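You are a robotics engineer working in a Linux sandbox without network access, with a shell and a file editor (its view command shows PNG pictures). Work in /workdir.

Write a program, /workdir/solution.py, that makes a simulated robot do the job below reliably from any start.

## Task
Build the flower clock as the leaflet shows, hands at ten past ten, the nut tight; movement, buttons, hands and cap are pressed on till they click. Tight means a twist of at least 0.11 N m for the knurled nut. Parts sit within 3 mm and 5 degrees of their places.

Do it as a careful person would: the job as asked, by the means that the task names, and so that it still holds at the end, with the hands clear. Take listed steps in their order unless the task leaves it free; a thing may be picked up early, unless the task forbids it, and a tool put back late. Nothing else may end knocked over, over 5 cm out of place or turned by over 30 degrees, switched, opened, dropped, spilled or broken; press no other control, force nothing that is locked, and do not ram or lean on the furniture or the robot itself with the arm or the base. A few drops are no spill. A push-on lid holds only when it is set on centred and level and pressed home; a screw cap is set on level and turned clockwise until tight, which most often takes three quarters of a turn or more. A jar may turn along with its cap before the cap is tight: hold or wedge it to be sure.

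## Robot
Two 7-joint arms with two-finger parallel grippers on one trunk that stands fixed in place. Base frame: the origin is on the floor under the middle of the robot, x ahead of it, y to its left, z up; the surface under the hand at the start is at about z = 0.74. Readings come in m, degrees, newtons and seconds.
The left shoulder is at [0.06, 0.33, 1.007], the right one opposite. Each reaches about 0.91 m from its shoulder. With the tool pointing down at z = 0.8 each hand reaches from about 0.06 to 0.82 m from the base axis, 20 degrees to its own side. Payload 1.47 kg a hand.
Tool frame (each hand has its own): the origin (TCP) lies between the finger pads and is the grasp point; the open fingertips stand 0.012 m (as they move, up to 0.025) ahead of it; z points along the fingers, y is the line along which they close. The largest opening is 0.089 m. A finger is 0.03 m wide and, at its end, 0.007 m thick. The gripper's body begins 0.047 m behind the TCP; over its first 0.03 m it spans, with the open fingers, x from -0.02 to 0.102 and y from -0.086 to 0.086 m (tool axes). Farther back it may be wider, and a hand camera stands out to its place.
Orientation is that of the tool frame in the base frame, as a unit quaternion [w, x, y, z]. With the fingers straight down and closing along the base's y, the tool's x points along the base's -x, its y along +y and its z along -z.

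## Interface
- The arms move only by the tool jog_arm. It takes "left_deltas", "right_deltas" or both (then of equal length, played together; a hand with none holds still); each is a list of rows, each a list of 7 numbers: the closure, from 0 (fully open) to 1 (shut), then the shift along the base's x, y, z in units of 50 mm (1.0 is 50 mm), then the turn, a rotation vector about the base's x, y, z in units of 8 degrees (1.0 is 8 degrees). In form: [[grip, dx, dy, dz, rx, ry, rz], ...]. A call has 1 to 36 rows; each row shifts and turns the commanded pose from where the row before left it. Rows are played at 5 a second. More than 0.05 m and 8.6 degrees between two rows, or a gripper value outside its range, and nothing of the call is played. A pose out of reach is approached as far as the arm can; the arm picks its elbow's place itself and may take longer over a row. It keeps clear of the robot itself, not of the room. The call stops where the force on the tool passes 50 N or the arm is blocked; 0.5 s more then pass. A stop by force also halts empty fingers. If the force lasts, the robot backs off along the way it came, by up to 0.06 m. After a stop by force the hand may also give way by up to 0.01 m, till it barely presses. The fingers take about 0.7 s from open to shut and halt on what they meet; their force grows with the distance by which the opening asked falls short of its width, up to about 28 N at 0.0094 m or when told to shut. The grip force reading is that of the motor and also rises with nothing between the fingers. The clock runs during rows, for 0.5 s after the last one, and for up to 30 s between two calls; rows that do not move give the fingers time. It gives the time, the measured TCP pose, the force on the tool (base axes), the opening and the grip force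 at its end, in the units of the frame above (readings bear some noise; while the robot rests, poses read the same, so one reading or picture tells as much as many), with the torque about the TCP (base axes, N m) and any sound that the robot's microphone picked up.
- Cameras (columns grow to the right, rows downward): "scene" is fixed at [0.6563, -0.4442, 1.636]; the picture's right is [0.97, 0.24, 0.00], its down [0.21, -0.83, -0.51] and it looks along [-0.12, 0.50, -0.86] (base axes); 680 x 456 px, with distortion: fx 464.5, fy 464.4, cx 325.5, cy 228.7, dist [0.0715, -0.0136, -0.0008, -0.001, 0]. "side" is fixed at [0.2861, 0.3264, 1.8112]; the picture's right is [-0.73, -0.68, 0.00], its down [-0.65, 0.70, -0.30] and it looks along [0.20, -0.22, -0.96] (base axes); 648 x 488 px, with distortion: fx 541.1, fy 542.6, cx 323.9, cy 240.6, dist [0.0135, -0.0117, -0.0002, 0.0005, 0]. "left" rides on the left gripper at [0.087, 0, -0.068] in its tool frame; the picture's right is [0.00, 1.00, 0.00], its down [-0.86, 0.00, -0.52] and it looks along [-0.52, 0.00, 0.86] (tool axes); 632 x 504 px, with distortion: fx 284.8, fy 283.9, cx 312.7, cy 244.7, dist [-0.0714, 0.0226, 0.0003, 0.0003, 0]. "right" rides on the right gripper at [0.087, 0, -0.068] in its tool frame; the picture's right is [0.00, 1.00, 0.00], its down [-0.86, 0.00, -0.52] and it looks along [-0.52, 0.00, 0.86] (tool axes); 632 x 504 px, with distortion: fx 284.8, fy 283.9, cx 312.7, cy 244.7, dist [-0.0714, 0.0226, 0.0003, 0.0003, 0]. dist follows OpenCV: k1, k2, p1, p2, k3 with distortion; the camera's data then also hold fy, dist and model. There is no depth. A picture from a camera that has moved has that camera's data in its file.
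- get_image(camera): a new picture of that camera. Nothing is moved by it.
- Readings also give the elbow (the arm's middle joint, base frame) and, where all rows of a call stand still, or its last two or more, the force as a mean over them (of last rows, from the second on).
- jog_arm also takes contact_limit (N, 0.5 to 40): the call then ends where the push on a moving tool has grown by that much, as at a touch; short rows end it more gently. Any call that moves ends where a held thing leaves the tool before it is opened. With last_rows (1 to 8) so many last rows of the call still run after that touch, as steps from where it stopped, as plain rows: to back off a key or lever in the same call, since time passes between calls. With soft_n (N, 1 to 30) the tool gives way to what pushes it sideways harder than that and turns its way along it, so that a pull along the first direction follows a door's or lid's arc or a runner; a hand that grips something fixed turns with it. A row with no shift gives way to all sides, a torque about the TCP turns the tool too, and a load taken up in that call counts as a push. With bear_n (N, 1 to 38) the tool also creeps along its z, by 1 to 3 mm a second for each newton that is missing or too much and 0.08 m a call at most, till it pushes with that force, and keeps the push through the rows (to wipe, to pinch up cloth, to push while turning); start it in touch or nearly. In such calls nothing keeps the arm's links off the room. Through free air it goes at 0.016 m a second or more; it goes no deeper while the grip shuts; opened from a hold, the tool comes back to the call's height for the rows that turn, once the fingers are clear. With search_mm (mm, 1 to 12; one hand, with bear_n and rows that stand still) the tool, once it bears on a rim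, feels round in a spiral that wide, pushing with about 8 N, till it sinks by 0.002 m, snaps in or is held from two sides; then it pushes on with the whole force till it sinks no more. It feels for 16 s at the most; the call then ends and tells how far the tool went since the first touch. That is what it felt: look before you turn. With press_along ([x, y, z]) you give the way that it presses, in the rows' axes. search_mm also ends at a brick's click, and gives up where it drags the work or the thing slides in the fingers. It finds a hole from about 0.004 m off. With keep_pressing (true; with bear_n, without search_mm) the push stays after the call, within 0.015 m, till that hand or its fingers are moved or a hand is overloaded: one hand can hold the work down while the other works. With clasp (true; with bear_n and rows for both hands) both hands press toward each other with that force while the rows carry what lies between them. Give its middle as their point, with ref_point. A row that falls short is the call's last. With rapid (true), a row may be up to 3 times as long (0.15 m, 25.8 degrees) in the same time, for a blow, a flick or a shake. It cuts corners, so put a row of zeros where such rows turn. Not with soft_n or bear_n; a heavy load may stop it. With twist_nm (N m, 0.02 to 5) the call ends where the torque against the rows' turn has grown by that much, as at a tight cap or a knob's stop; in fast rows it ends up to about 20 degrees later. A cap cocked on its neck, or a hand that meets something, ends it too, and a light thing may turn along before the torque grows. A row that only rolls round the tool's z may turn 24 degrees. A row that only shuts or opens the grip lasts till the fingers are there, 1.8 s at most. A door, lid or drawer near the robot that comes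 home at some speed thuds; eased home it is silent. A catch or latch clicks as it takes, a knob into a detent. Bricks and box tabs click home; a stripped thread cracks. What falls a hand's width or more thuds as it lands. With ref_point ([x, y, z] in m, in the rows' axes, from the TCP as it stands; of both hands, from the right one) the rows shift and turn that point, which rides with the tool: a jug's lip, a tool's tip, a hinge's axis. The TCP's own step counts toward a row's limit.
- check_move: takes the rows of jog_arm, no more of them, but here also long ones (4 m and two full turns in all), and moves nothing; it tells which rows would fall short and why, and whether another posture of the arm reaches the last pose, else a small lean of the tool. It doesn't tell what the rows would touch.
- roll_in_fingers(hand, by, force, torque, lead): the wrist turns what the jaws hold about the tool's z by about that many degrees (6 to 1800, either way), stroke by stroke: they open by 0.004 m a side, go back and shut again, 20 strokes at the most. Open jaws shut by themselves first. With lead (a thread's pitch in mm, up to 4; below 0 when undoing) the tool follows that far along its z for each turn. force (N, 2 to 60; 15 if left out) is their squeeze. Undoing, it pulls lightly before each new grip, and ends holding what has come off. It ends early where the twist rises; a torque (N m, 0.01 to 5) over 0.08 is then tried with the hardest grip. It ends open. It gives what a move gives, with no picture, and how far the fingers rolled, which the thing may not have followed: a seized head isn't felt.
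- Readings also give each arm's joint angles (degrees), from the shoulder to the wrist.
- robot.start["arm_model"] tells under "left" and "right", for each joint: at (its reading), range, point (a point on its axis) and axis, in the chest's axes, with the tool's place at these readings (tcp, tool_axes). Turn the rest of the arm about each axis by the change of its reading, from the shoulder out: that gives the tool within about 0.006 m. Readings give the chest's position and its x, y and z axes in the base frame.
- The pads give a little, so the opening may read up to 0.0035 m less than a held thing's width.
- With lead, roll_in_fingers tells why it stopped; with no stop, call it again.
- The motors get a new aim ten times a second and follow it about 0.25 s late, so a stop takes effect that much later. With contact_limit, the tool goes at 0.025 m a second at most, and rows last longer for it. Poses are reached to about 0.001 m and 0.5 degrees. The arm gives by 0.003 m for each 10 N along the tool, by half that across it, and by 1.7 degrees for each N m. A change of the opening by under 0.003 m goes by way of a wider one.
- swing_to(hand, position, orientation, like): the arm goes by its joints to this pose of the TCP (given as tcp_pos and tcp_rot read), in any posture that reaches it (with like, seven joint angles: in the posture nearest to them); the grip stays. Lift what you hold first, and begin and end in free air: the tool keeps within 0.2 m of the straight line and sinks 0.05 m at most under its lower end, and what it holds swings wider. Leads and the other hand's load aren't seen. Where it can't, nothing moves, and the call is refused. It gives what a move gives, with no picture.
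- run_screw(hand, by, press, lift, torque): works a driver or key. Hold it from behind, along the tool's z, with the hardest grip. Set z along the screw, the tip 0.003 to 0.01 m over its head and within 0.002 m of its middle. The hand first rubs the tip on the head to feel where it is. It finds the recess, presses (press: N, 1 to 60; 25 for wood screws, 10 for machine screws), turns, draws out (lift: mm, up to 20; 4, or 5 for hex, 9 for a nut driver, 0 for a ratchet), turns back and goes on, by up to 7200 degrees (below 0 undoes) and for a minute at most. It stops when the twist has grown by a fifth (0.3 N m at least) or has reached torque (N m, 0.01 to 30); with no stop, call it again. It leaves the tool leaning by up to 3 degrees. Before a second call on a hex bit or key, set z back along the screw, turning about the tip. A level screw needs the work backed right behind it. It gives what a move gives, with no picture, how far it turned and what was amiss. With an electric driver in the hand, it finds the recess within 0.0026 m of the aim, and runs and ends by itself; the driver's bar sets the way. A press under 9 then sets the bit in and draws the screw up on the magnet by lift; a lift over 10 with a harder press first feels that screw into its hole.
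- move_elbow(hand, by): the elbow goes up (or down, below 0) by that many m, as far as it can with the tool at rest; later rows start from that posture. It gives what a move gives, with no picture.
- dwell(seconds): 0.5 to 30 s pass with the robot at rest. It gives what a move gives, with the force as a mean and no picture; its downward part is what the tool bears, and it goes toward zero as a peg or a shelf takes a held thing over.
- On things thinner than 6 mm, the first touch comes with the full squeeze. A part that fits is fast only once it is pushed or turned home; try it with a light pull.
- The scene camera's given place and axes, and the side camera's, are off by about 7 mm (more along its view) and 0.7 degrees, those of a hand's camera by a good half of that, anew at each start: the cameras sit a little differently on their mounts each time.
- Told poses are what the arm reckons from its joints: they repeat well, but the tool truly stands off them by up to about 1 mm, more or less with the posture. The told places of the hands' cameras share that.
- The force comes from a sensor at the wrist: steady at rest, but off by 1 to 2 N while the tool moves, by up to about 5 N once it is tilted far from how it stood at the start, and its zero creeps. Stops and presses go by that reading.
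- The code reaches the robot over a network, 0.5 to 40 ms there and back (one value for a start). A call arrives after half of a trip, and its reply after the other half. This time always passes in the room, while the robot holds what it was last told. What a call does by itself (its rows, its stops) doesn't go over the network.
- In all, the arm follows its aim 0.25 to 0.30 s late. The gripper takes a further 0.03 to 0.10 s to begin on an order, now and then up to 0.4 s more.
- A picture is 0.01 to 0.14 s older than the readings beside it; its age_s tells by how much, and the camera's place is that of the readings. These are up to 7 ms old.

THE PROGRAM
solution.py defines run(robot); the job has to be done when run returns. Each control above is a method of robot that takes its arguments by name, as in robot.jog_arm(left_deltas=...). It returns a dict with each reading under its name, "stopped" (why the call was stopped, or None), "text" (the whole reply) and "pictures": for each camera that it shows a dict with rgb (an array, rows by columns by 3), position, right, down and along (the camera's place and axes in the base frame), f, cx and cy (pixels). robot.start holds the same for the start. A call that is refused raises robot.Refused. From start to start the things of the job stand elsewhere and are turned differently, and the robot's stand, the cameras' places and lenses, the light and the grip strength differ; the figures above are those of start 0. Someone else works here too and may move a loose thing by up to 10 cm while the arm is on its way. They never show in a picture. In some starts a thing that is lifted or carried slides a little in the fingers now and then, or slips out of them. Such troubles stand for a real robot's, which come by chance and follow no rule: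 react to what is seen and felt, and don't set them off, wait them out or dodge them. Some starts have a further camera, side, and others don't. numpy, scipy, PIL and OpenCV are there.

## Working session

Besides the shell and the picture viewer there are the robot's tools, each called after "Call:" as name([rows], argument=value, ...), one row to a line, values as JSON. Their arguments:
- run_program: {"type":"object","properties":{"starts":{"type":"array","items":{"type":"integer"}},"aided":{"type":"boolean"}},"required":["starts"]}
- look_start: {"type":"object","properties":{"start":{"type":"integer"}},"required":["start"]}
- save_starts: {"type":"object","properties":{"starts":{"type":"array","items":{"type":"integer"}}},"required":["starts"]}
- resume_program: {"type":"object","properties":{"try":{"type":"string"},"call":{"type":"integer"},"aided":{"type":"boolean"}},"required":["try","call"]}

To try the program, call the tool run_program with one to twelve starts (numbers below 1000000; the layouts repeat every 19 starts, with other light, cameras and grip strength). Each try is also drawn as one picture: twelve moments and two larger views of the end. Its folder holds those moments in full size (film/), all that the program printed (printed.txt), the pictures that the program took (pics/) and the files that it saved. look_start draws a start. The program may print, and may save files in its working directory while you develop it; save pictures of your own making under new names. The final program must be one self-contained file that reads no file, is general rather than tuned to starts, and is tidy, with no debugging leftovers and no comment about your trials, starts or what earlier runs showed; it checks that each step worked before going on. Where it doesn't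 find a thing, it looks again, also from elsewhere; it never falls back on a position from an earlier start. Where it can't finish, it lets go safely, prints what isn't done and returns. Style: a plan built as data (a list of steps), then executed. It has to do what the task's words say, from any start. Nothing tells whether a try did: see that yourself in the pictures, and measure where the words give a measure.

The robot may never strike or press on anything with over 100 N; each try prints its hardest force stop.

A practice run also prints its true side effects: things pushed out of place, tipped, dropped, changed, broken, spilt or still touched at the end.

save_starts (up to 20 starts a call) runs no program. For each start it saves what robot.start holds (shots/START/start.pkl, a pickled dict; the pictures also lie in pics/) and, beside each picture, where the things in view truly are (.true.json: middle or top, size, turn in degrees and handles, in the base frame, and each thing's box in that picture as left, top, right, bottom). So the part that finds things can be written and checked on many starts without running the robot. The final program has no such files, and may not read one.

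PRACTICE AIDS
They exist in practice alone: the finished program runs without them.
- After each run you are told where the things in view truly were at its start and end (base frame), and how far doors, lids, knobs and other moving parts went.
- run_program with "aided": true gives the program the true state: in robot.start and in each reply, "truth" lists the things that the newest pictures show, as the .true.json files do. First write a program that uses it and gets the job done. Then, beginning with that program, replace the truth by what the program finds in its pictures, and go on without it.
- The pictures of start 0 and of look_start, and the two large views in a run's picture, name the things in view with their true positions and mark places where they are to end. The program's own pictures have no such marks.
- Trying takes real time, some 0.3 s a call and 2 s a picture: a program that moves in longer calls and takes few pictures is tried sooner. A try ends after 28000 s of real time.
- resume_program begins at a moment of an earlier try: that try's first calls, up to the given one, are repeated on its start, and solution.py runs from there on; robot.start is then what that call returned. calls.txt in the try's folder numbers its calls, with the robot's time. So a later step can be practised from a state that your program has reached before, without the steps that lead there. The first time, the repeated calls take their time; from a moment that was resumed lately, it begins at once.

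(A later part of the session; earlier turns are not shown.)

View /workdir/v/a.png

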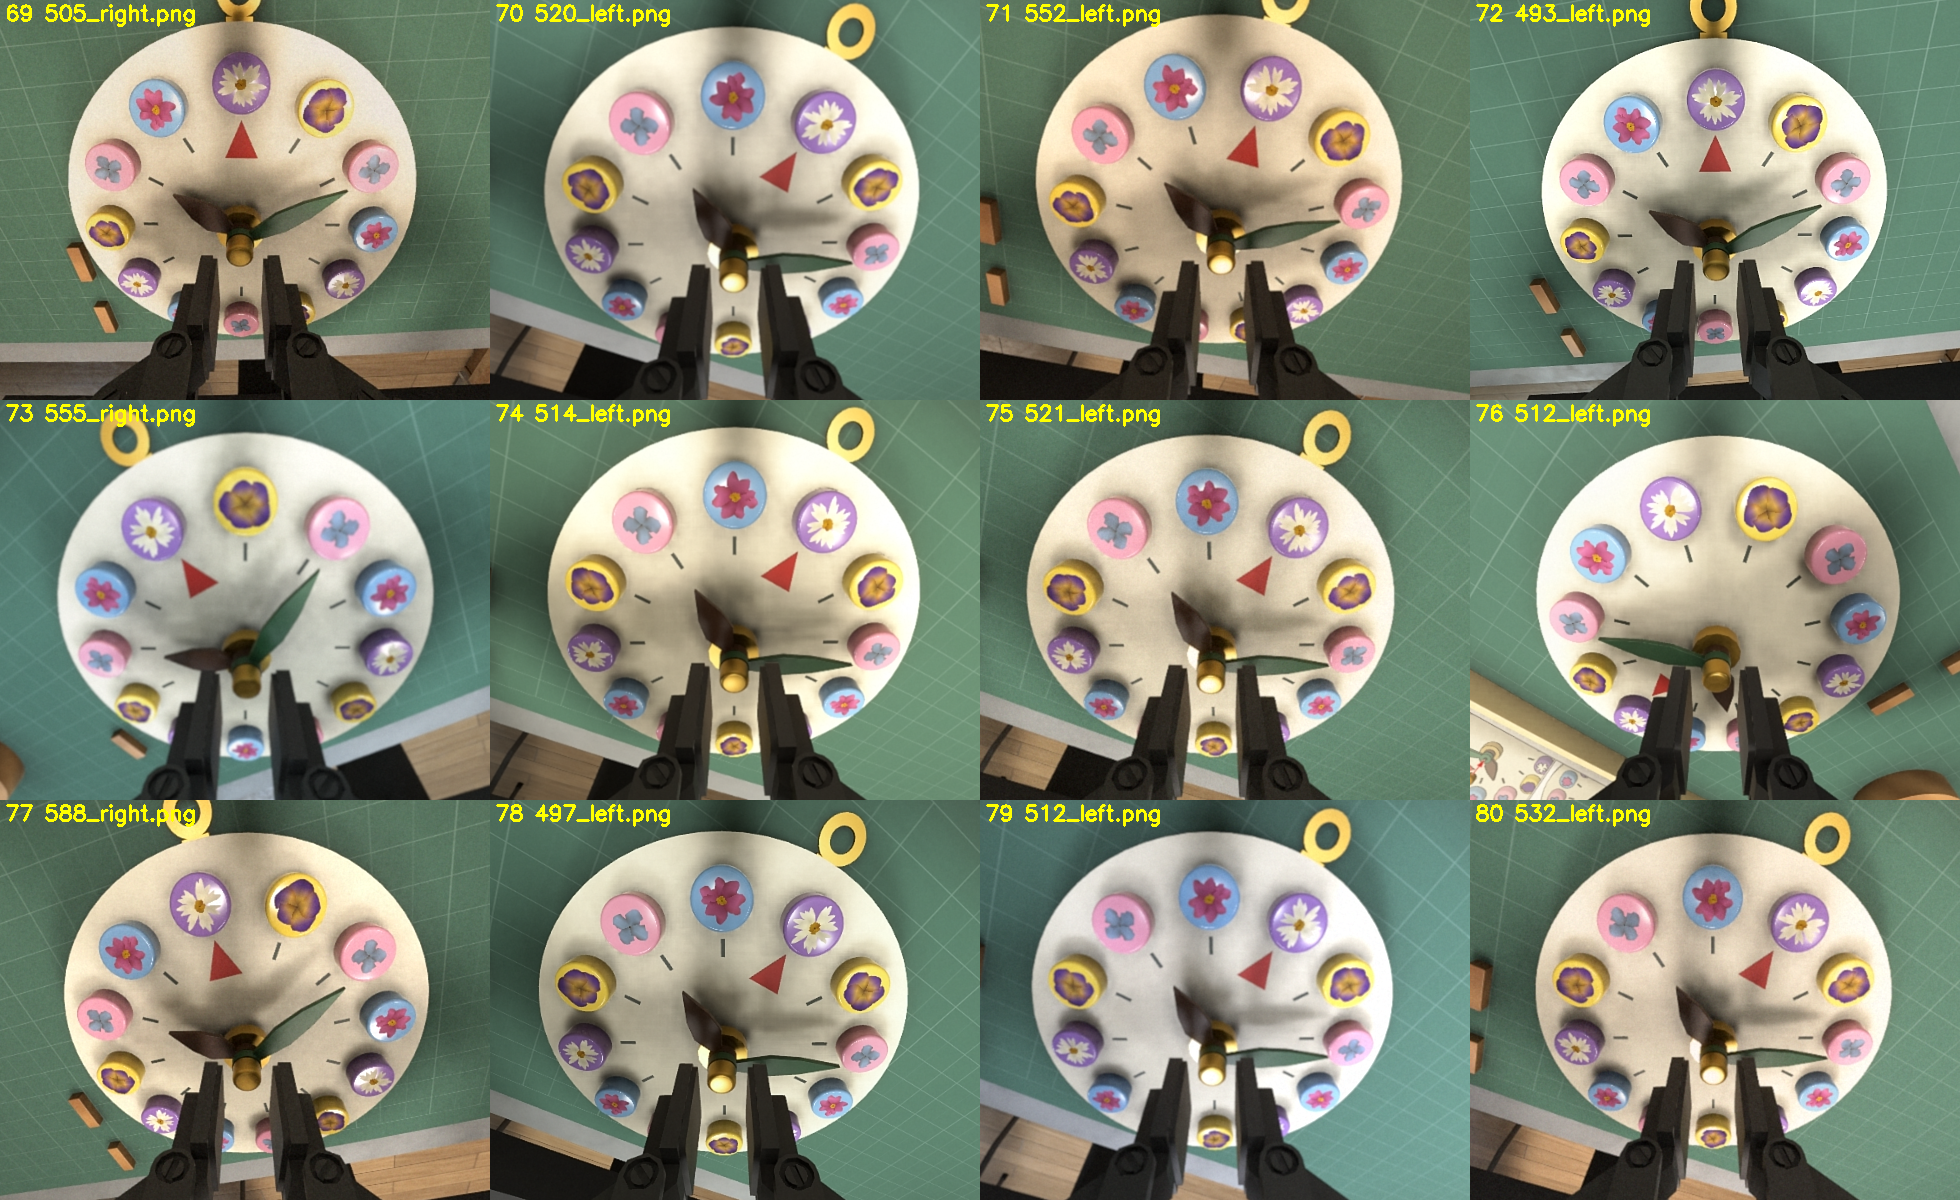

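View /workdir/v/b.png

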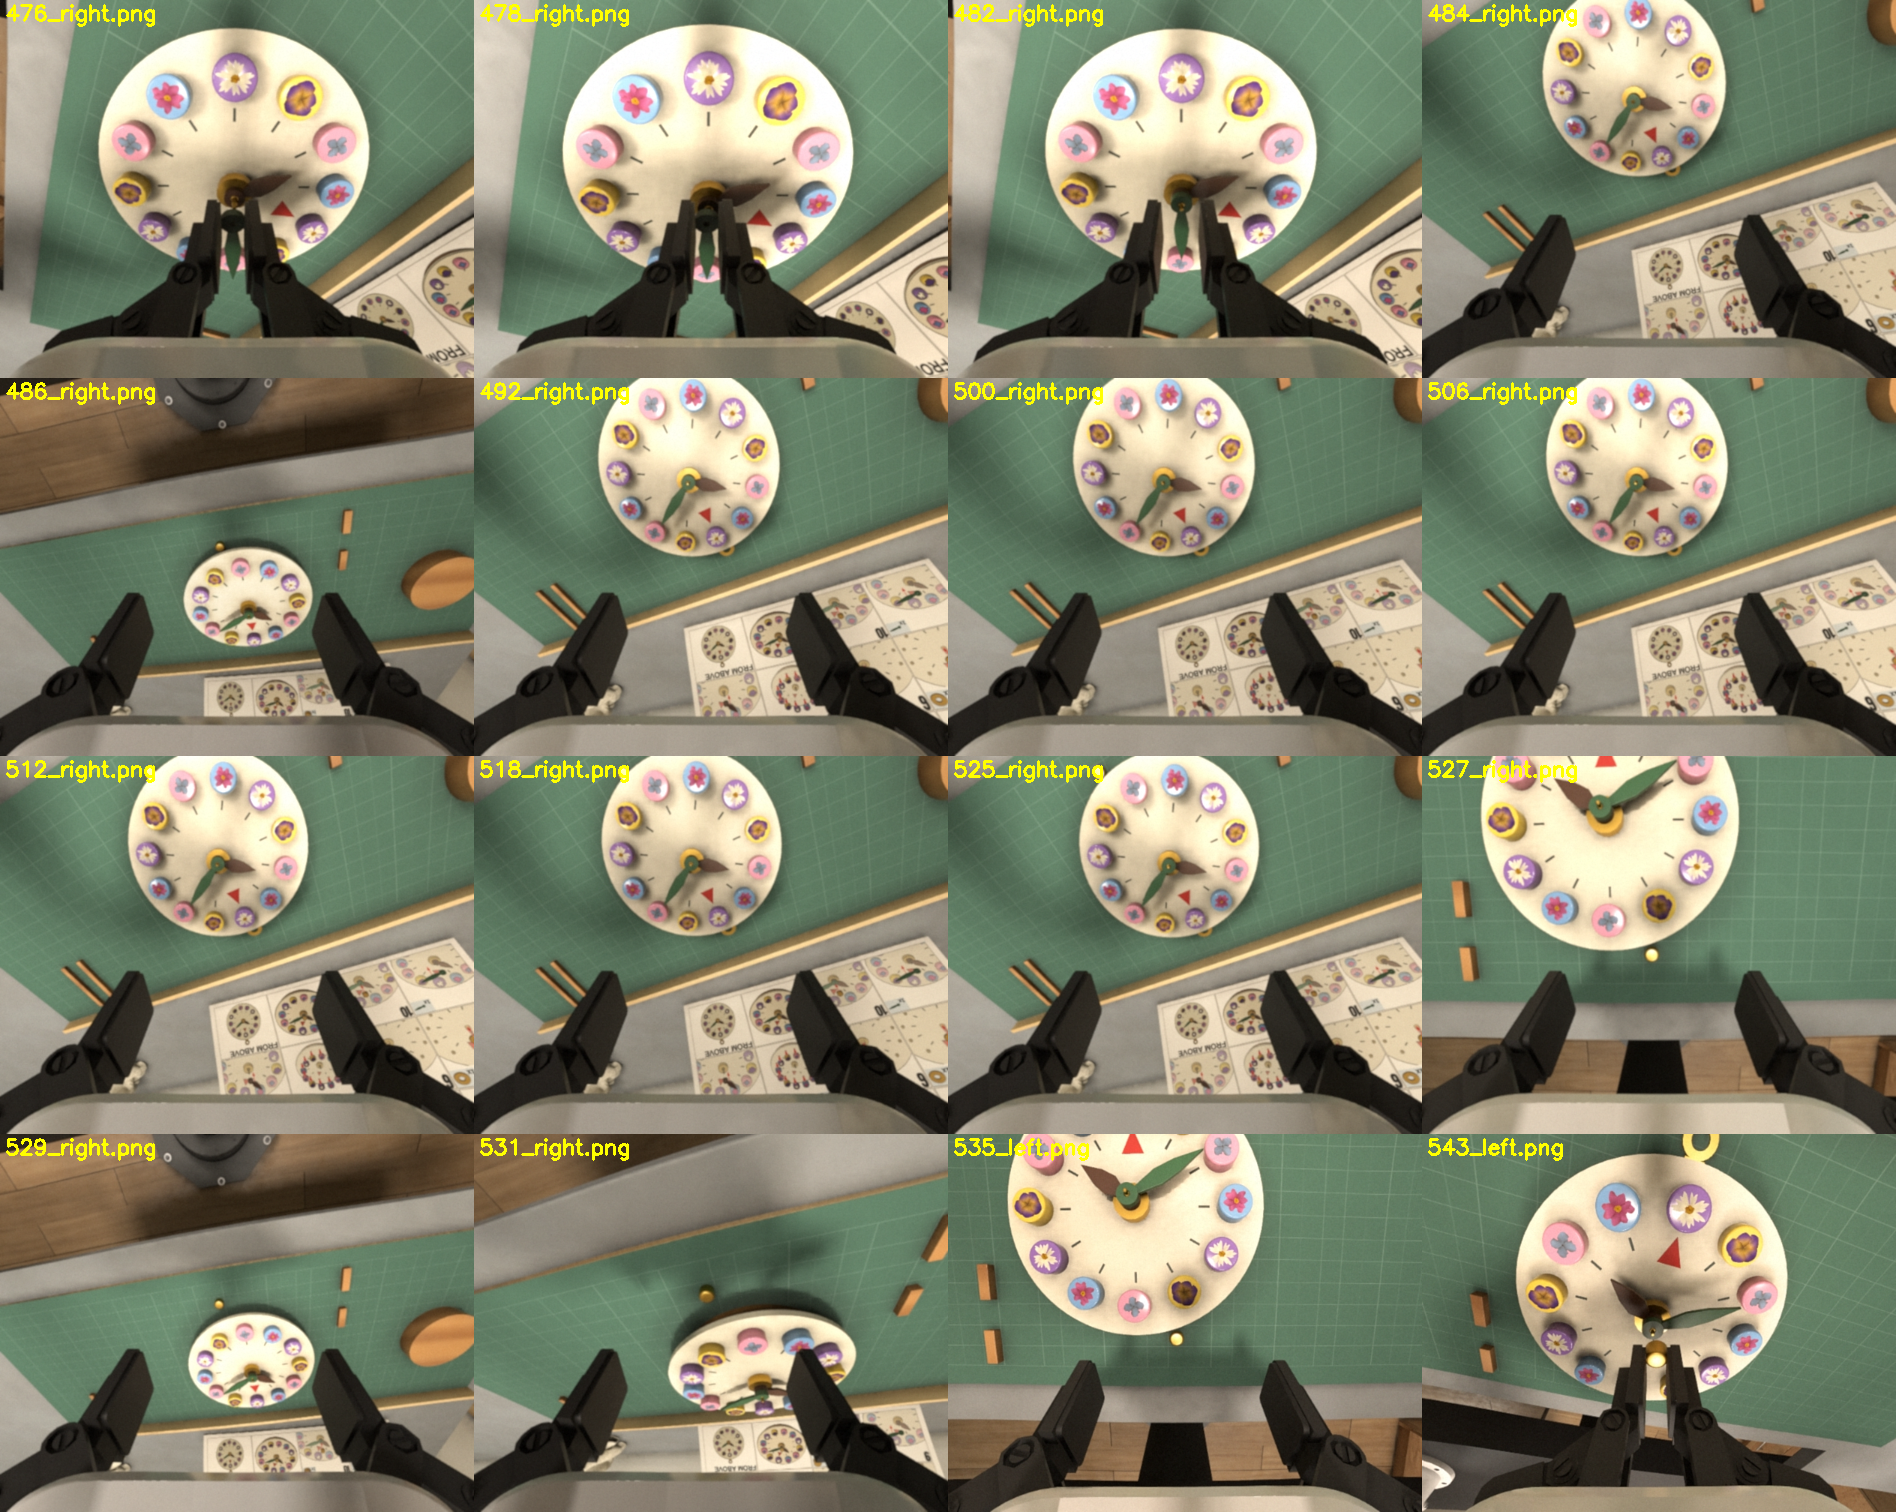

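```bash
cd /workdir && cat > t98.py <<'E'
import sys,cv2,numpy as np,glob
run,a,b=sys.argv[1],int(sys.argv[2]),int(sys.argv[3])
fs=sorted(glob.glob(f'/workdir/runs/{run}/pics/*.png'),key=lambda s:int(s.split('/')[-1].split('_')[0]))
fs=fs[a:b or None]
t=[]
for f in fs:
    im=cv2.resize(cv2.imread(f),(474,378)); cv2.putText(im,f.split('/')[-1],(5,20),0,.7,(0,255,255),2); t.append(im)
while len(t)%4: t.append(t[0]*0)
cv2.imwrite(sys.argv[4],np.vstack([np.hstack(t[i:i+4]) for i in range(0,len(t),4)]))
E
python t98.py 035_start76 -12 0 v/a.png; python t98.py 035_start77 -16 0 v/b.png; tail -42 runs/035_start76/calls.txt | tr '\n' ';'; cat src/z_dev.py | head -140; cat x/x5.py
```

```text
426 656.9 s jog_arm;427 657.8 s jog_arm;428 660.6 s jog_arm;429 660.6 s get_image;430 662.2 s jog_arm;431 662.2 s get_image;432 664.5 s jog_arm;433 665.4 s jog_arm;434 666.4 s jog_arm;435 667.7 s jog_arm;436 668.7 s jog_arm;437 670.8 s jog_arm;438 670.8 s get_image;439 672.2 s jog_arm;440 674.6 s jog_arm;441 675.5 s jog_arm;442 676.5 s jog_arm;443 678.2 s jog_arm;444 679.3 s jog_arm;445 681.8 s swing_to;446 687.7 s jog_arm;447 687.7 s get_image;448 690.2 s jog_arm;449 690.2 s get_image;450 692.0 s jog_arm;451 693.4 s jog_arm;452 695.7 s jog_arm;453 696.9 s jog_arm;454 699.8 s jog_arm;455 699.8 s get_image;456 701.3 s jog_arm;457 701.3 s get_image;458 703.8 s jog_arm;459 704.9 s jog_arm;460 706.5 s jog_arm;461 707.4 s jog_arm;462 708.5 s jog_arm;463 708.5 s get_image;464 709.6 s jog_arm;465 710.8 s jog_arm;466 712.3 s jog_arm;467 715.3 s swing_to;

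# ================================================================ DEV ONLY
import pickle, io, zlib, base64, time, traceback, functools, sys
np.set_printoptions(precision=2, suppress=True, linewidth=250)
_ALLK = [DIAL, CASE, MOVEMENT, RUBBER_WASHER, BRASS_WASHER, NUT, CAP, HOUR_HAND, MINUTE_HAND] + BUTTONS
_IDS = {}
for _k in _ALLK:
    _IDS['K' + _k.name] = _k
    for _a in ('grip', 'carry'):
        if getattr(_k, _a): _IDS[_a + _k.name] = getattr(_k, _a)
for _i, _g in enumerate(MOVEMENT.edgewise): _IDS[f'edge{_i}'] = _g
for _k in _ALLK:
    if _k.round: _IDS['faces' + _k.name] = _k.edgewise[0]
    if _k.flatwise: _IDS['flat' + _k.name] = _k.flatwise[0]
_BYID = {id(v): k for k, v in _IDS.items()}
_CLS = {n: globals()[n] for n in ('Builder', 'Arm', 'Scene', 'Thing', 'Pose', 'Load', 'Grasp', 'Kind', 'Grip')}
class _P(pickle.Pickler):
    light = False
    def persistent_id(s, o):
        if isinstance(o, Tap): return 'robot'
        if isinstance(o, tuple) and o[:1] and o[0] is Trouble: return 'mishaps'
        if isinstance(o, type) and o.__name__ in _CLS: return 'C' + o.__name__
        if s.light and isinstance(o, np.ndarray) and o.size > 100000: return 'big'
        return _BYID.get(id(o))
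class _U(pickle.Unpickler):
    robot = big = None
    def persistent_load(s, k): return (Trouble, getattr(s.robot, 'Refused', Trouble), ValueError, cv2.error) if k == 'mishaps' else s.robot if k == 'robot' else s.big if k == 'big' else _CLS[k[1:]] if k[0] == 'C' else _IDS[k]
def dumps(o, light=False):
    f = io.BytesIO(); p = _P(f); p.light = light; p.dump(o); return zlib.compress(f.getvalue())
def loads(b, robot=None, big=None):
    u = _U(io.BytesIO(zlib.decompress(b))); u.robot = robot; u.big = big; return u.load()
_LOG = [None]
def log(*a):
    if _LOG[0]: print(*a, file=_LOG[0], flush=True)
def mm(p): return '(' + ' '.join(f'{x * 1000:.1f}' for x in p) + ')'
def ps(p): return f'{mm(p.p)} y{p.yaw:.1f} t{p.tilt:.1f}'
def where():
    f, out = sys._getframe(2), []
    while f:
        if f.f_code.co_name not in ('_co', 'play', 'call', 'wrapped', 'run', 'carry_out', '<module>') and f.f_globals is globals(): out.append(f.f_code.co_name)
        f = f.f_back
    return '.'.join(out[::-1][-4:])
class Tap:
    drop = None
    def __init__(s, robot, calls=0):
        s.r, s.start, s.Refused, s.calls, s.builder, s.t, s.pics = robot, robot.start, robot.Refused, calls, None, 0, 0
    def __getattr__(s, name):
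        def call(**k):
            if name == 'get_image' and s.builder: open(f'look{s.calls + 1}.z', 'wb').write(dumps(s.builder, True))
            s.calls += 1
            if name == 'jog_arm' and s.drop is not None and where().endswith('travel'):
                key = [x for x in k if x.endswith('deltas')][0]; rr = [list(x) for x in k[key]]
                n = int(s.drop * (len(rr) - 2)) + 4; rr = (rr + [[rr[0][0]] + [0] * 6 for _ in range(5)])[:min(n + 2, 36)]; n = len(rr) - 2; s.drop = None
                for x in rr[n:]: x[0] = max(1 - (s.builder.arm.width + .016) / OPEN, 0)
                k[key] = rr; log('   INJECT drop at row', n)
            try: r = getattr(s.r, name)(**k)
            except s.Refused as e:
                log(s.calls, name, 'REFUSED', e); raise
            h = k.get('hand') or k.get('camera') or ('left' if 'left_deltas' in k else 'right')
            s.t = r.get('time', s.t); s.pics += name == 'get_image'
            rows = np.array(k.get(h + '_deltas', np.zeros((0, 7))))
            what = f'{len(rows)}r d{mm(rows[:, 1:4].sum(0) * .05)} a{np.linalg.norm(rows[:, 4:].sum(0)) * 8:.0f}' if len(rows) else f'{name} #{s.pics}'
            lim = {a: round(b, 2) if isinstance(b, float) else b for a, b in k.items() if not a.endswith('deltas') and name == 'jog_arm'}
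            if name == 'get_image':
                log(s.calls, h[0], where(), what)
                if r.get('truth'):
                    s.truth = r['truth']; pickle.dump(r['truth'], open(f'truth{s.calls}.pk', 'wb'))
            else:
                log(f"{s.calls} {s.t:.0f}s {h[0]} {where()} {what} {lim or ''} -> {mm(r[h + '_tcp_pos'])} F{r[h + '_wrist_force']} Tz{r[h + '_ft_torque'][2]} w{r[h + '_gripper_width'] * 1000:.1f} g{r[h + '_grasp_force']} q{r[h + '_joint angles'][2]:.0f},{r[h + '_joint angles'][6]:.0f}", str(r.get('stopped') or '')[:60], r.get('heard') or '')
            return r
        return call
def spy(cls, name, tell):
    if not hasattr(cls, name): return
    f = getattr(cls, name)
    @functools.wraps(f)
    def wrapped(s, *a, **k):
        t = time.process_time()
        try: r = f(s, *a, **k)
        except Trouble as e:
            log(f'   {name}: TROUBLE {e}'); raise
        try: log(f'   {name} {time.process_time() - t:.1f}s:', tell(s, r, *a, **k))
        except Exception as e: log(f'   {name} (tell failed {e!r})')
        return r
    setattr(cls, name, wrapped)
_LASTFIT = [None]
_fit_init = Fit.__init__
def _fi(s, *a, **k):
    _fit_init(s, *a, **k); _LASTFIT[0] = s
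Fit.__init__ = _fi
def lf(): f = _LASTFIT[0]; return f'[sup {f.support:.2f} n{f.count} b{f.bloom:.2f}]'
def th(t): return t and f'{t.kind.name} {ps(t.pose)} s{t.score:.2f}'
def gs(g): return f'{g.arm.hand} {"grip" if g.load.grip is g.load.kind.grip else "CARRY"} {mm(g.tool.p)} yaw {wrap(tool_yaw(g.tool)):.0f} lean {180 - g.tool.tilt:.0f} in{mm(g.load.pose.p)} ground {g.on_ground} play {g.play}'
spy(Builder, 'see_clock', lambda s, r, *a, **k: f'{r} {ps(s.scene.clock.pose)} {lf()}')
spy(Builder, 'see_load', lambda s, r, v: f'{r} d{mm(s.arm.load.pose.p - s.arm.load.as_taken.p)} t{(s.arm.load.as_taken.inverse() * s.arm.load.pose).tilt:.1f} y{(s.arm.load.as_taken.inverse() * s.arm.load.pose).yaw:.1f} world {ps(v.tool * s.arm.load.pose)}')
spy(Builder, 'seen_at', lambda s, r, v, st, h: f'{th(r)} miss {ps((s.scene.clock.pose * st.seat).inverse() * r.pose)} {lf()}')
spy(Builder, 'inspect', lambda s, r, t, *a: f'{th(t)} -> {th(r)}')
spy(Builder, 'plan_grasp', lambda s, r, t, *a: f'{th(t)}: {r[1] and gs(r[1])}')
spy(Builder, 'calibrate', lambda s, r, arm, t: f'{th(t)} corr {mm(arm.correction.p)} {turn_of(arm.correction.R)}')
spy(Builder, 'survey', lambda s, r: f'board {ps(s.scene.board)} leaflet {ps(s.scene.leaflet)} clock {ps(s.scene.clock.pose)}\n' + '\n'.join('      ' + th(t) for t in s.scene.things))
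spy(Builder, 'gap', lambda s, r, t: f'{r * 1000:.1f} off {mm((s.arm.pose * s.arm.load.pose).p - (s.scene.clock.pose * t).p)}')
spy(Scene, 'locate_board', lambda s, r, *a: f'{ps(s.board)} {lf()}')
RESUME = None
INJECT = {}
_bring = Builder.bring
def _br(s, step):
    tap = s.left.robot; i = [p.name for p in make_plan()].index(step.name)
    rng = np.random.default_rng(int(abs(s.scene.board.p[:2]).sum() * 1e7) + i)
    if rng.random() < INJECT.pop(i, 0): tap.drop = rng.uniform(*INJECT.get('at', (0, 1))); print('inject', i, end=' ')
    return _bring(s, step)
Builder.bring = _br
UNTIL = 99
_carry = Builder.carry_out
def _co(s, step):
    tap = s.left.robot; i = [p.name for p in make_plan()].index(step.name)
    if i >= UNTIL: return False
    open(f'step{i}.z', 'wb').write(dumps((s, tap.calls, i)))
    log(f'=== step {i} {step.name} after call {tap.calls}'); t, c = tap.t, tap.calls
    r = _carry(s, step)
    _TIMES.append(f'{i}:{tap.t - t:.0f}' + ('' if r else '!'))
    return r
Builder.carry_out = _co
_TIMES = []
_run, _plan, _binit, _survey = run, make_plan, Builder.__init__, Builder.survey
def run(robot):
    global make_plan
    import os
    _LOG[0] = open('log.txt', 'w'); tap = Tap(robot); t0 = time.time(); first = [0]
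    def init(s, robot, plan):
        _binit(s, robot, plan); tap.builder = s
        if RESUME:
            b, tap.calls, i = loads(base64.b64decode(RESUME), tap)
            s.__dict__.update(b.__dict__); del plan[:i]
            if s.fitted: s.scene.clock.kind = assembly(s.base, s.fitted)
    Builder.__init__ = init
    if RESUME: Builder.survey = lambda s: None
    try: _run(tap)
    except Exception:
        print(traceback.format_exc()[-1200:]); log(traceback.format_exc())
    print(f'sim {tap.t:.0f}s real {time.time() - t0:.0f}s cpu {time.process_time():.0f}s calls {tap.calls} pics {tap.pics}', ' '.join(_TIMES))

# ---- experiment: cocked washers and real flips
_call = Tap.__getattr__
_T0 = time.time()
def _ga(s, name):
    if time.time() - _T0 > 1400: raise KeyboardInterrupt
    return _call(s, name)
Tap.__getattr__ = _ga
def _flip(b, step):
    global shows_hole
    keep, shows_hole = shows_hole, lambda *a: False
    try:
        b.top, b.searches, b.set_downs = -UP, 0, 0
        b.take(step); b.set_down()
    except Trouble as e: print('flip:', e); b.let_go()
    shows_hole = keep; log('   FLIPPED', step.name)
_screw, _lower, _cocked = Builder.regrip, Builder.lower, set()
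def _exp(robot):
    plan = _plan(); b = Builder(robot, plan); b.survey()
    rng = np.random.default_rng(int(abs(b.scene.board.p[:2]).sum() * 1e7)); mode = rng.integers(2); print('mode', mode)
    def lower(s, step, target):
        if step.kind.grip.gentle and step.name not in _cocked:
            _cocked.add(step.name); arm = s.arm
            aside = s.line_up(target, 1.2 * MM) + heading(rng.uniform(0, 360)) * rng.choice([0, 0, 1.5]) * MM
            held = arm.pose * arm.load.pose
            if step.kind is RUBBER_WASHER:
                arm.move(held.nudged(np.r_[aside + UP * 3 * MM, arm.pose.R[:, 1] * rng.uniform(20, 28)]) * arm.load.pose.inverse())
                arm.feel(-UP * 9 * MM)
            else:
                arm.shift(heading(rng.uniform(0, 360)) * 1.5 * MM + aside)
            arm.open_to(40 * MM); log('   COCKED')
            raise Trouble('cocked')
        return _lower(s, step, target)
    Builder.lower = lower
    def do(*steps):
        for i in steps:
            r = b.carry_out(plan[i])
            if not r or i in (4, 19): print('step', i, r)
    try:
        do(0, 1, 2)
        if mode == 0:
            do(3); _flip(b, plan[4])
            def regrip(s, target):
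                _screw(s, target)
                if s.arm.caught(): print('nut caught on thread'); raise KeyboardInterrupt
            Builder.regrip = regrip
            do(4)
        else:
            _flip(b, plan[19]); do(19)
        b.withdraw()
    except KeyboardInterrupt: print('cut')
_run = _exp
```

View /workdir/v/a.png

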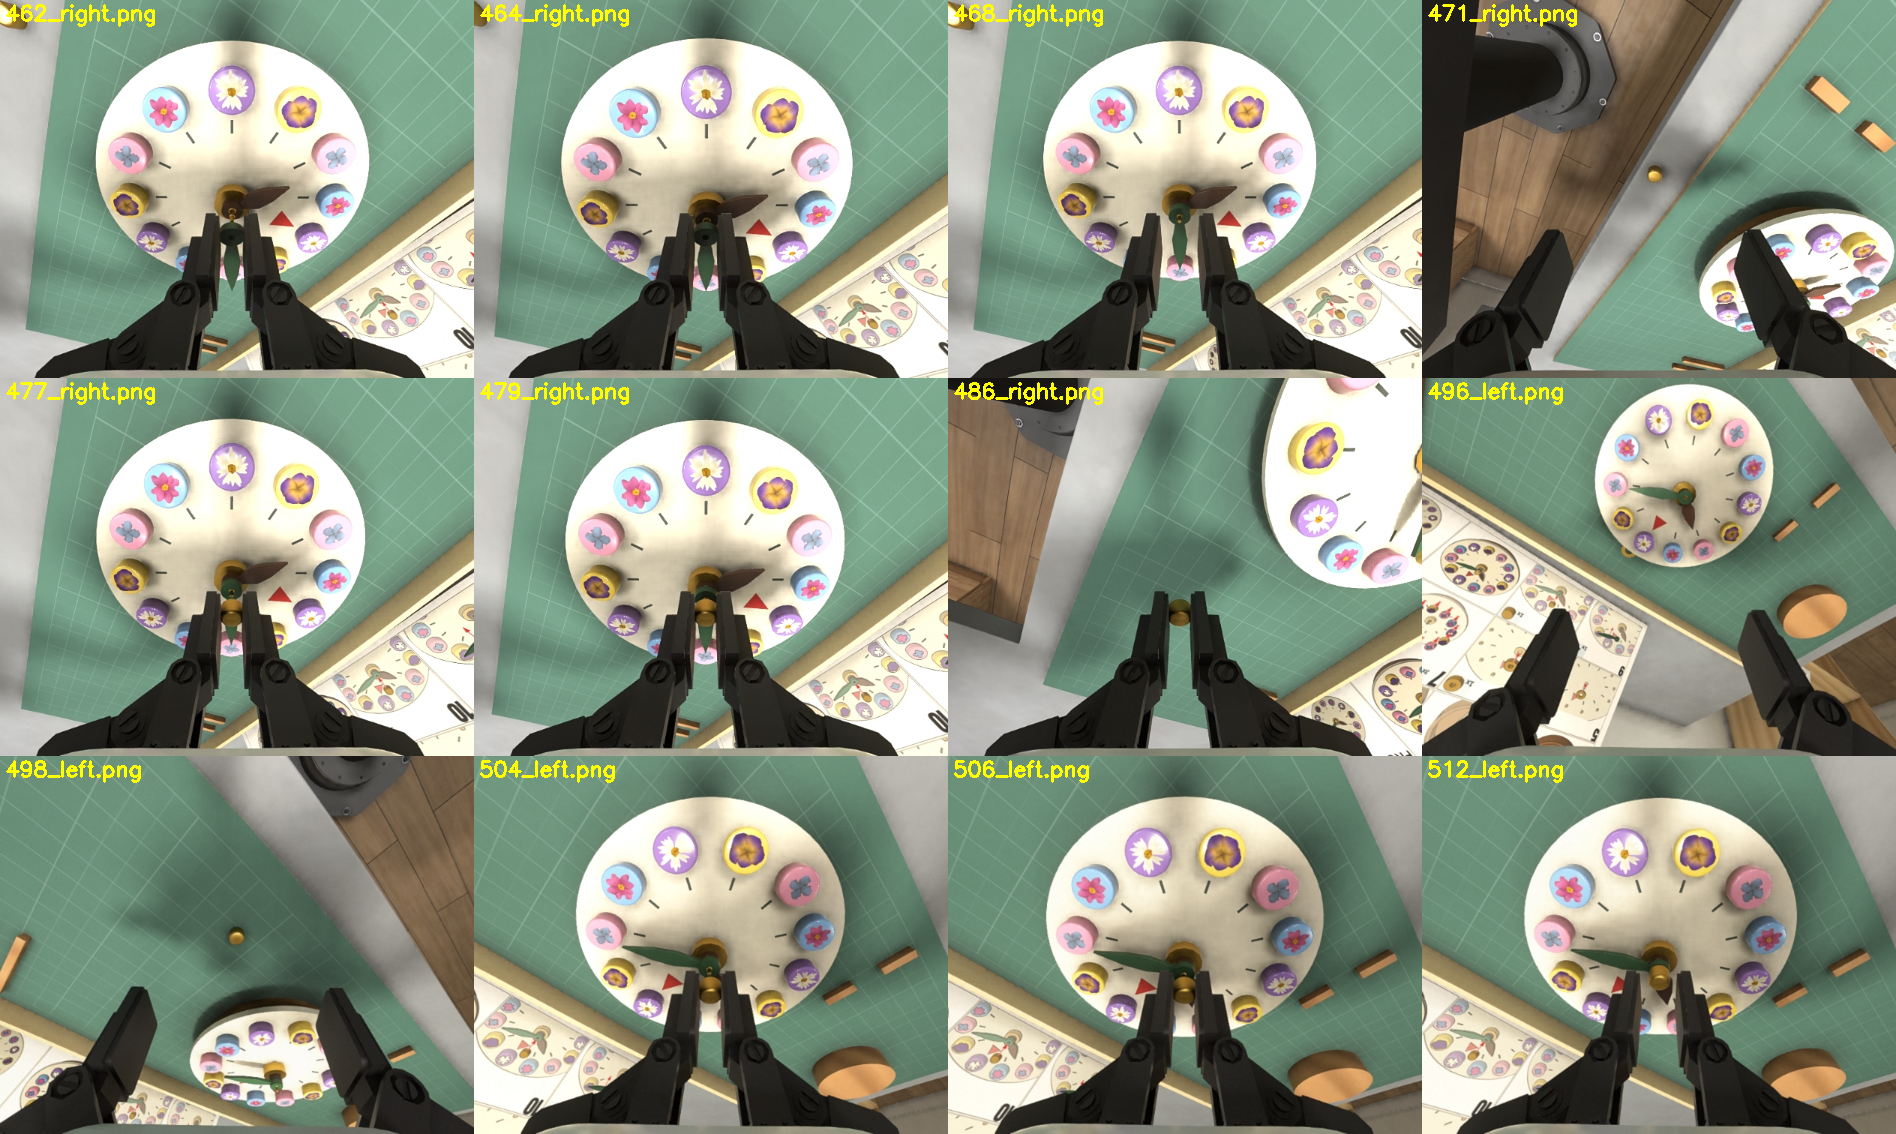

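View /workdir/v/b.png

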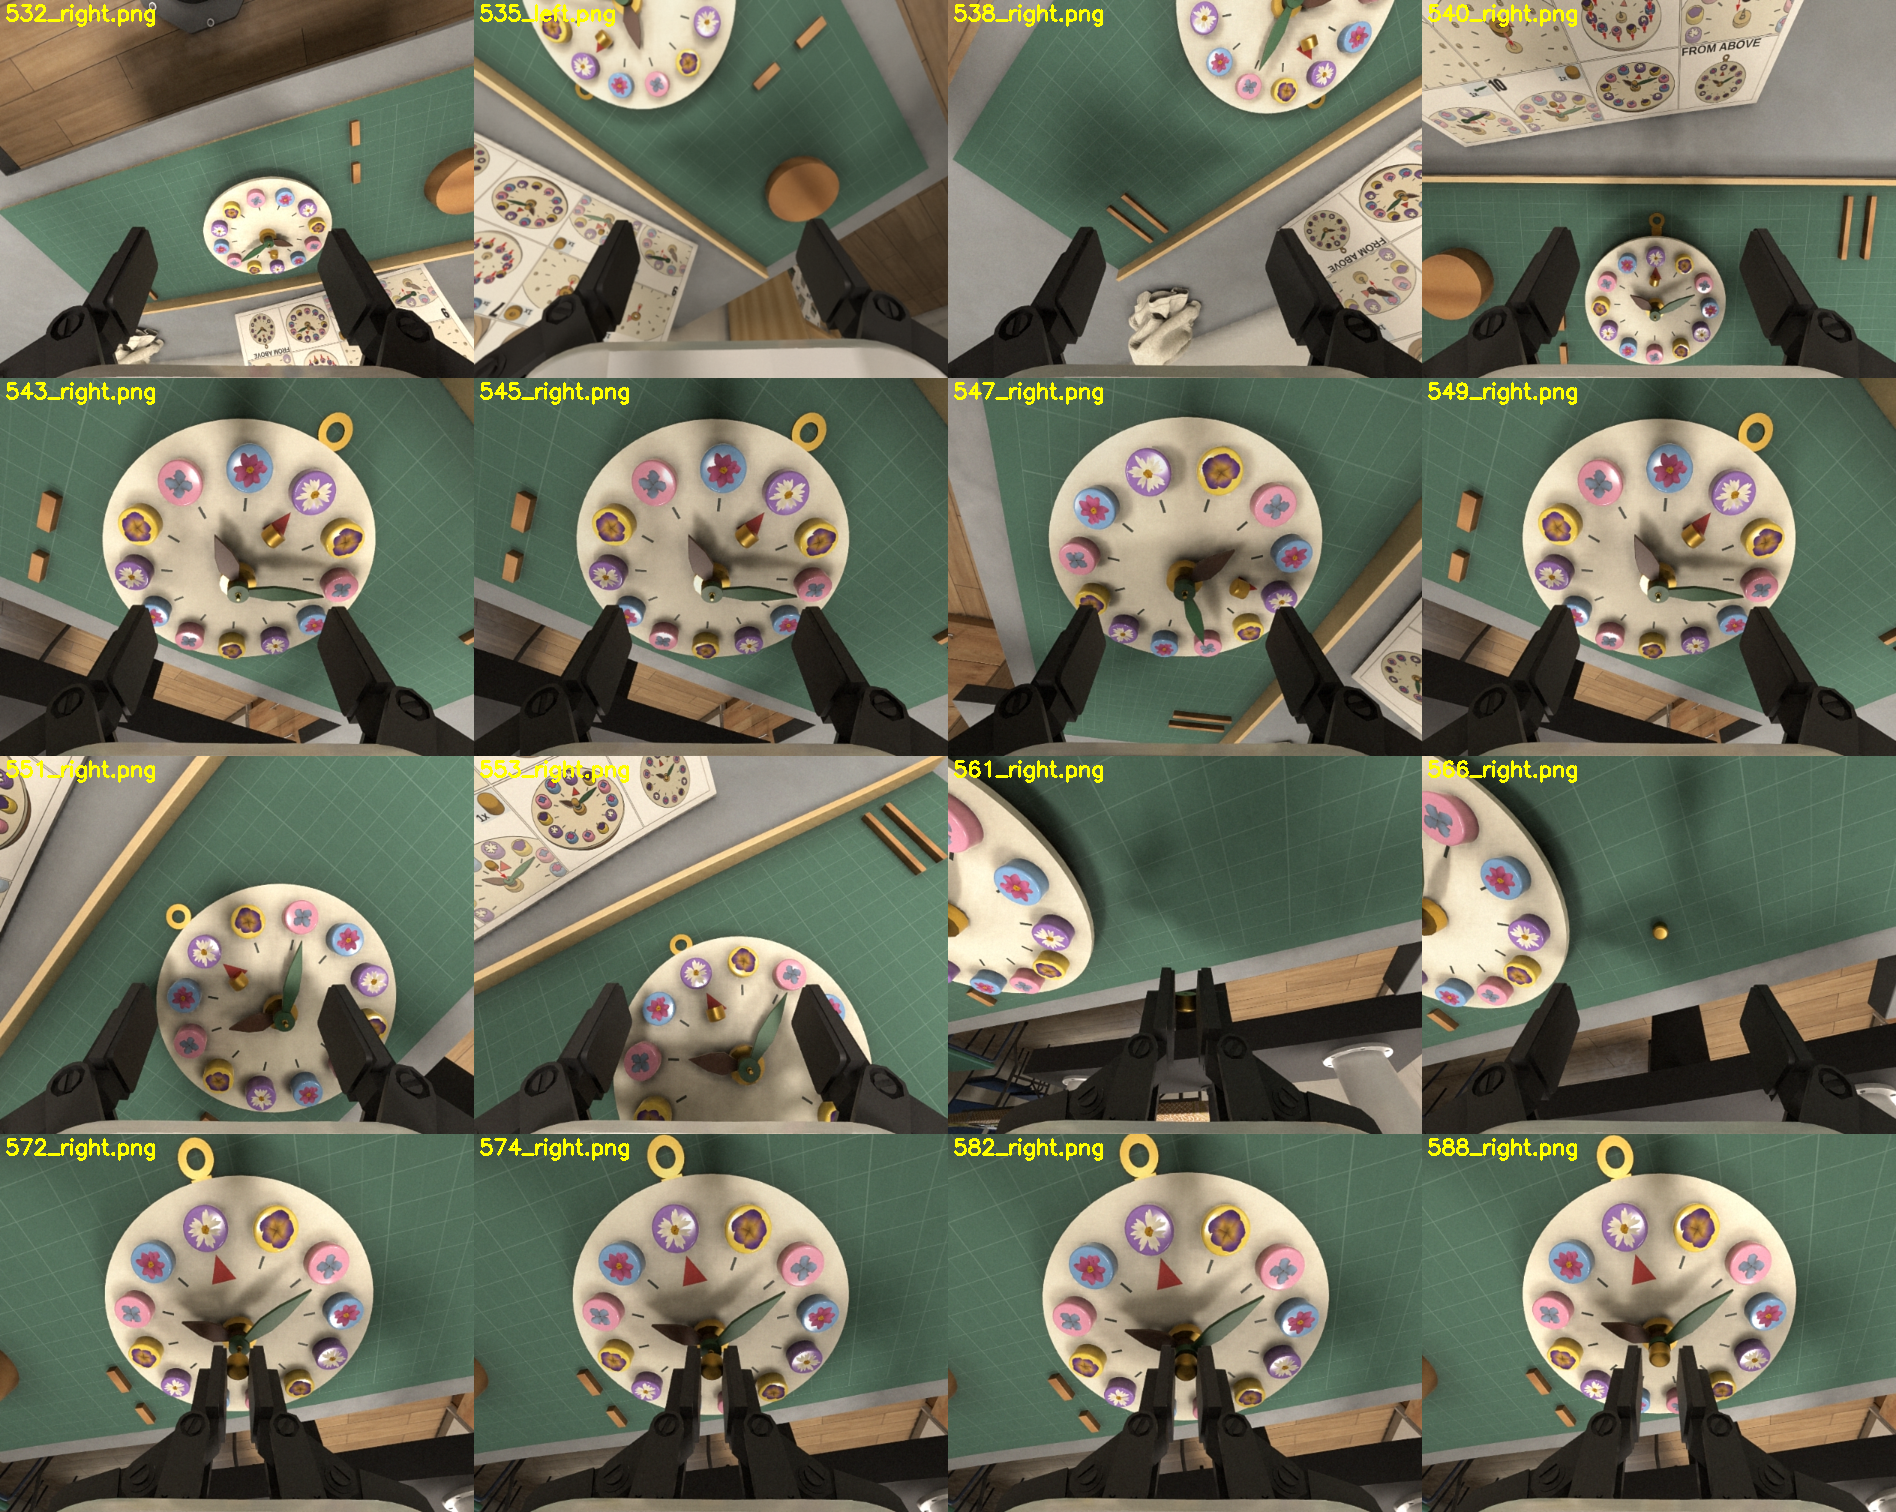

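```bash
cd /workdir && python t98.py 035_start77 -32 -16 v/a.png; tail -110 runs/035_start77/calls.txt | head -50 | tr '\n' ';'
```

```text
432 670.9 s get_image;433 673.9 s jog_arm;434 673.9 s get_image;435 676.8 s jog_arm;436 677.8 s jog_arm;437 684.7 s jog_arm;438 686.1 s jog_arm;439 687.0 s jog_arm;440 688.2 s jog_arm;441 688.2 s get_image;442 692.5 s jog_arm;443 692.5 s get_image;444 694.2 s jog_arm;445 695.8 s jog_arm;446 698.1 s jog_arm;447 699.0 s jog_arm;448 701.9 s jog_arm;449 701.9 s get_image;450 703.4 s jog_arm;451 703.4 s get_image;452 705.7 s jog_arm;453 706.6 s jog_arm;454 713.6 s jog_arm;455 715.1 s jog_arm;456 716.4 s jog_arm;457 718.4 s jog_arm;458 719.4 s jog_arm;459 726.3 s jog_arm;460 728.6 s jog_arm;461 729.7 s jog_arm;462 731.0 s jog_arm;463 732.0 s jog_arm;464 732.9 s jog_arm;465 733.8 s jog_arm;466 734.8 s jog_arm;467 736.1 s jog_arm;468 737.7 s jog_arm;469 738.7 s jog_arm;470 745.6 s jog_arm;471 747.7 s jog_arm;472 748.7 s jog_arm;473 750.0 s jog_arm;474 750.9 s jog_arm;475 752.3 s jog_arm;476 753.2 s jog_arm;477 754.4 s jog_arm;478 755.3 s jog_arm;479 756.4 s jog_arm;480 761.1 s jog_arm;481 761.2 s get_image;
```

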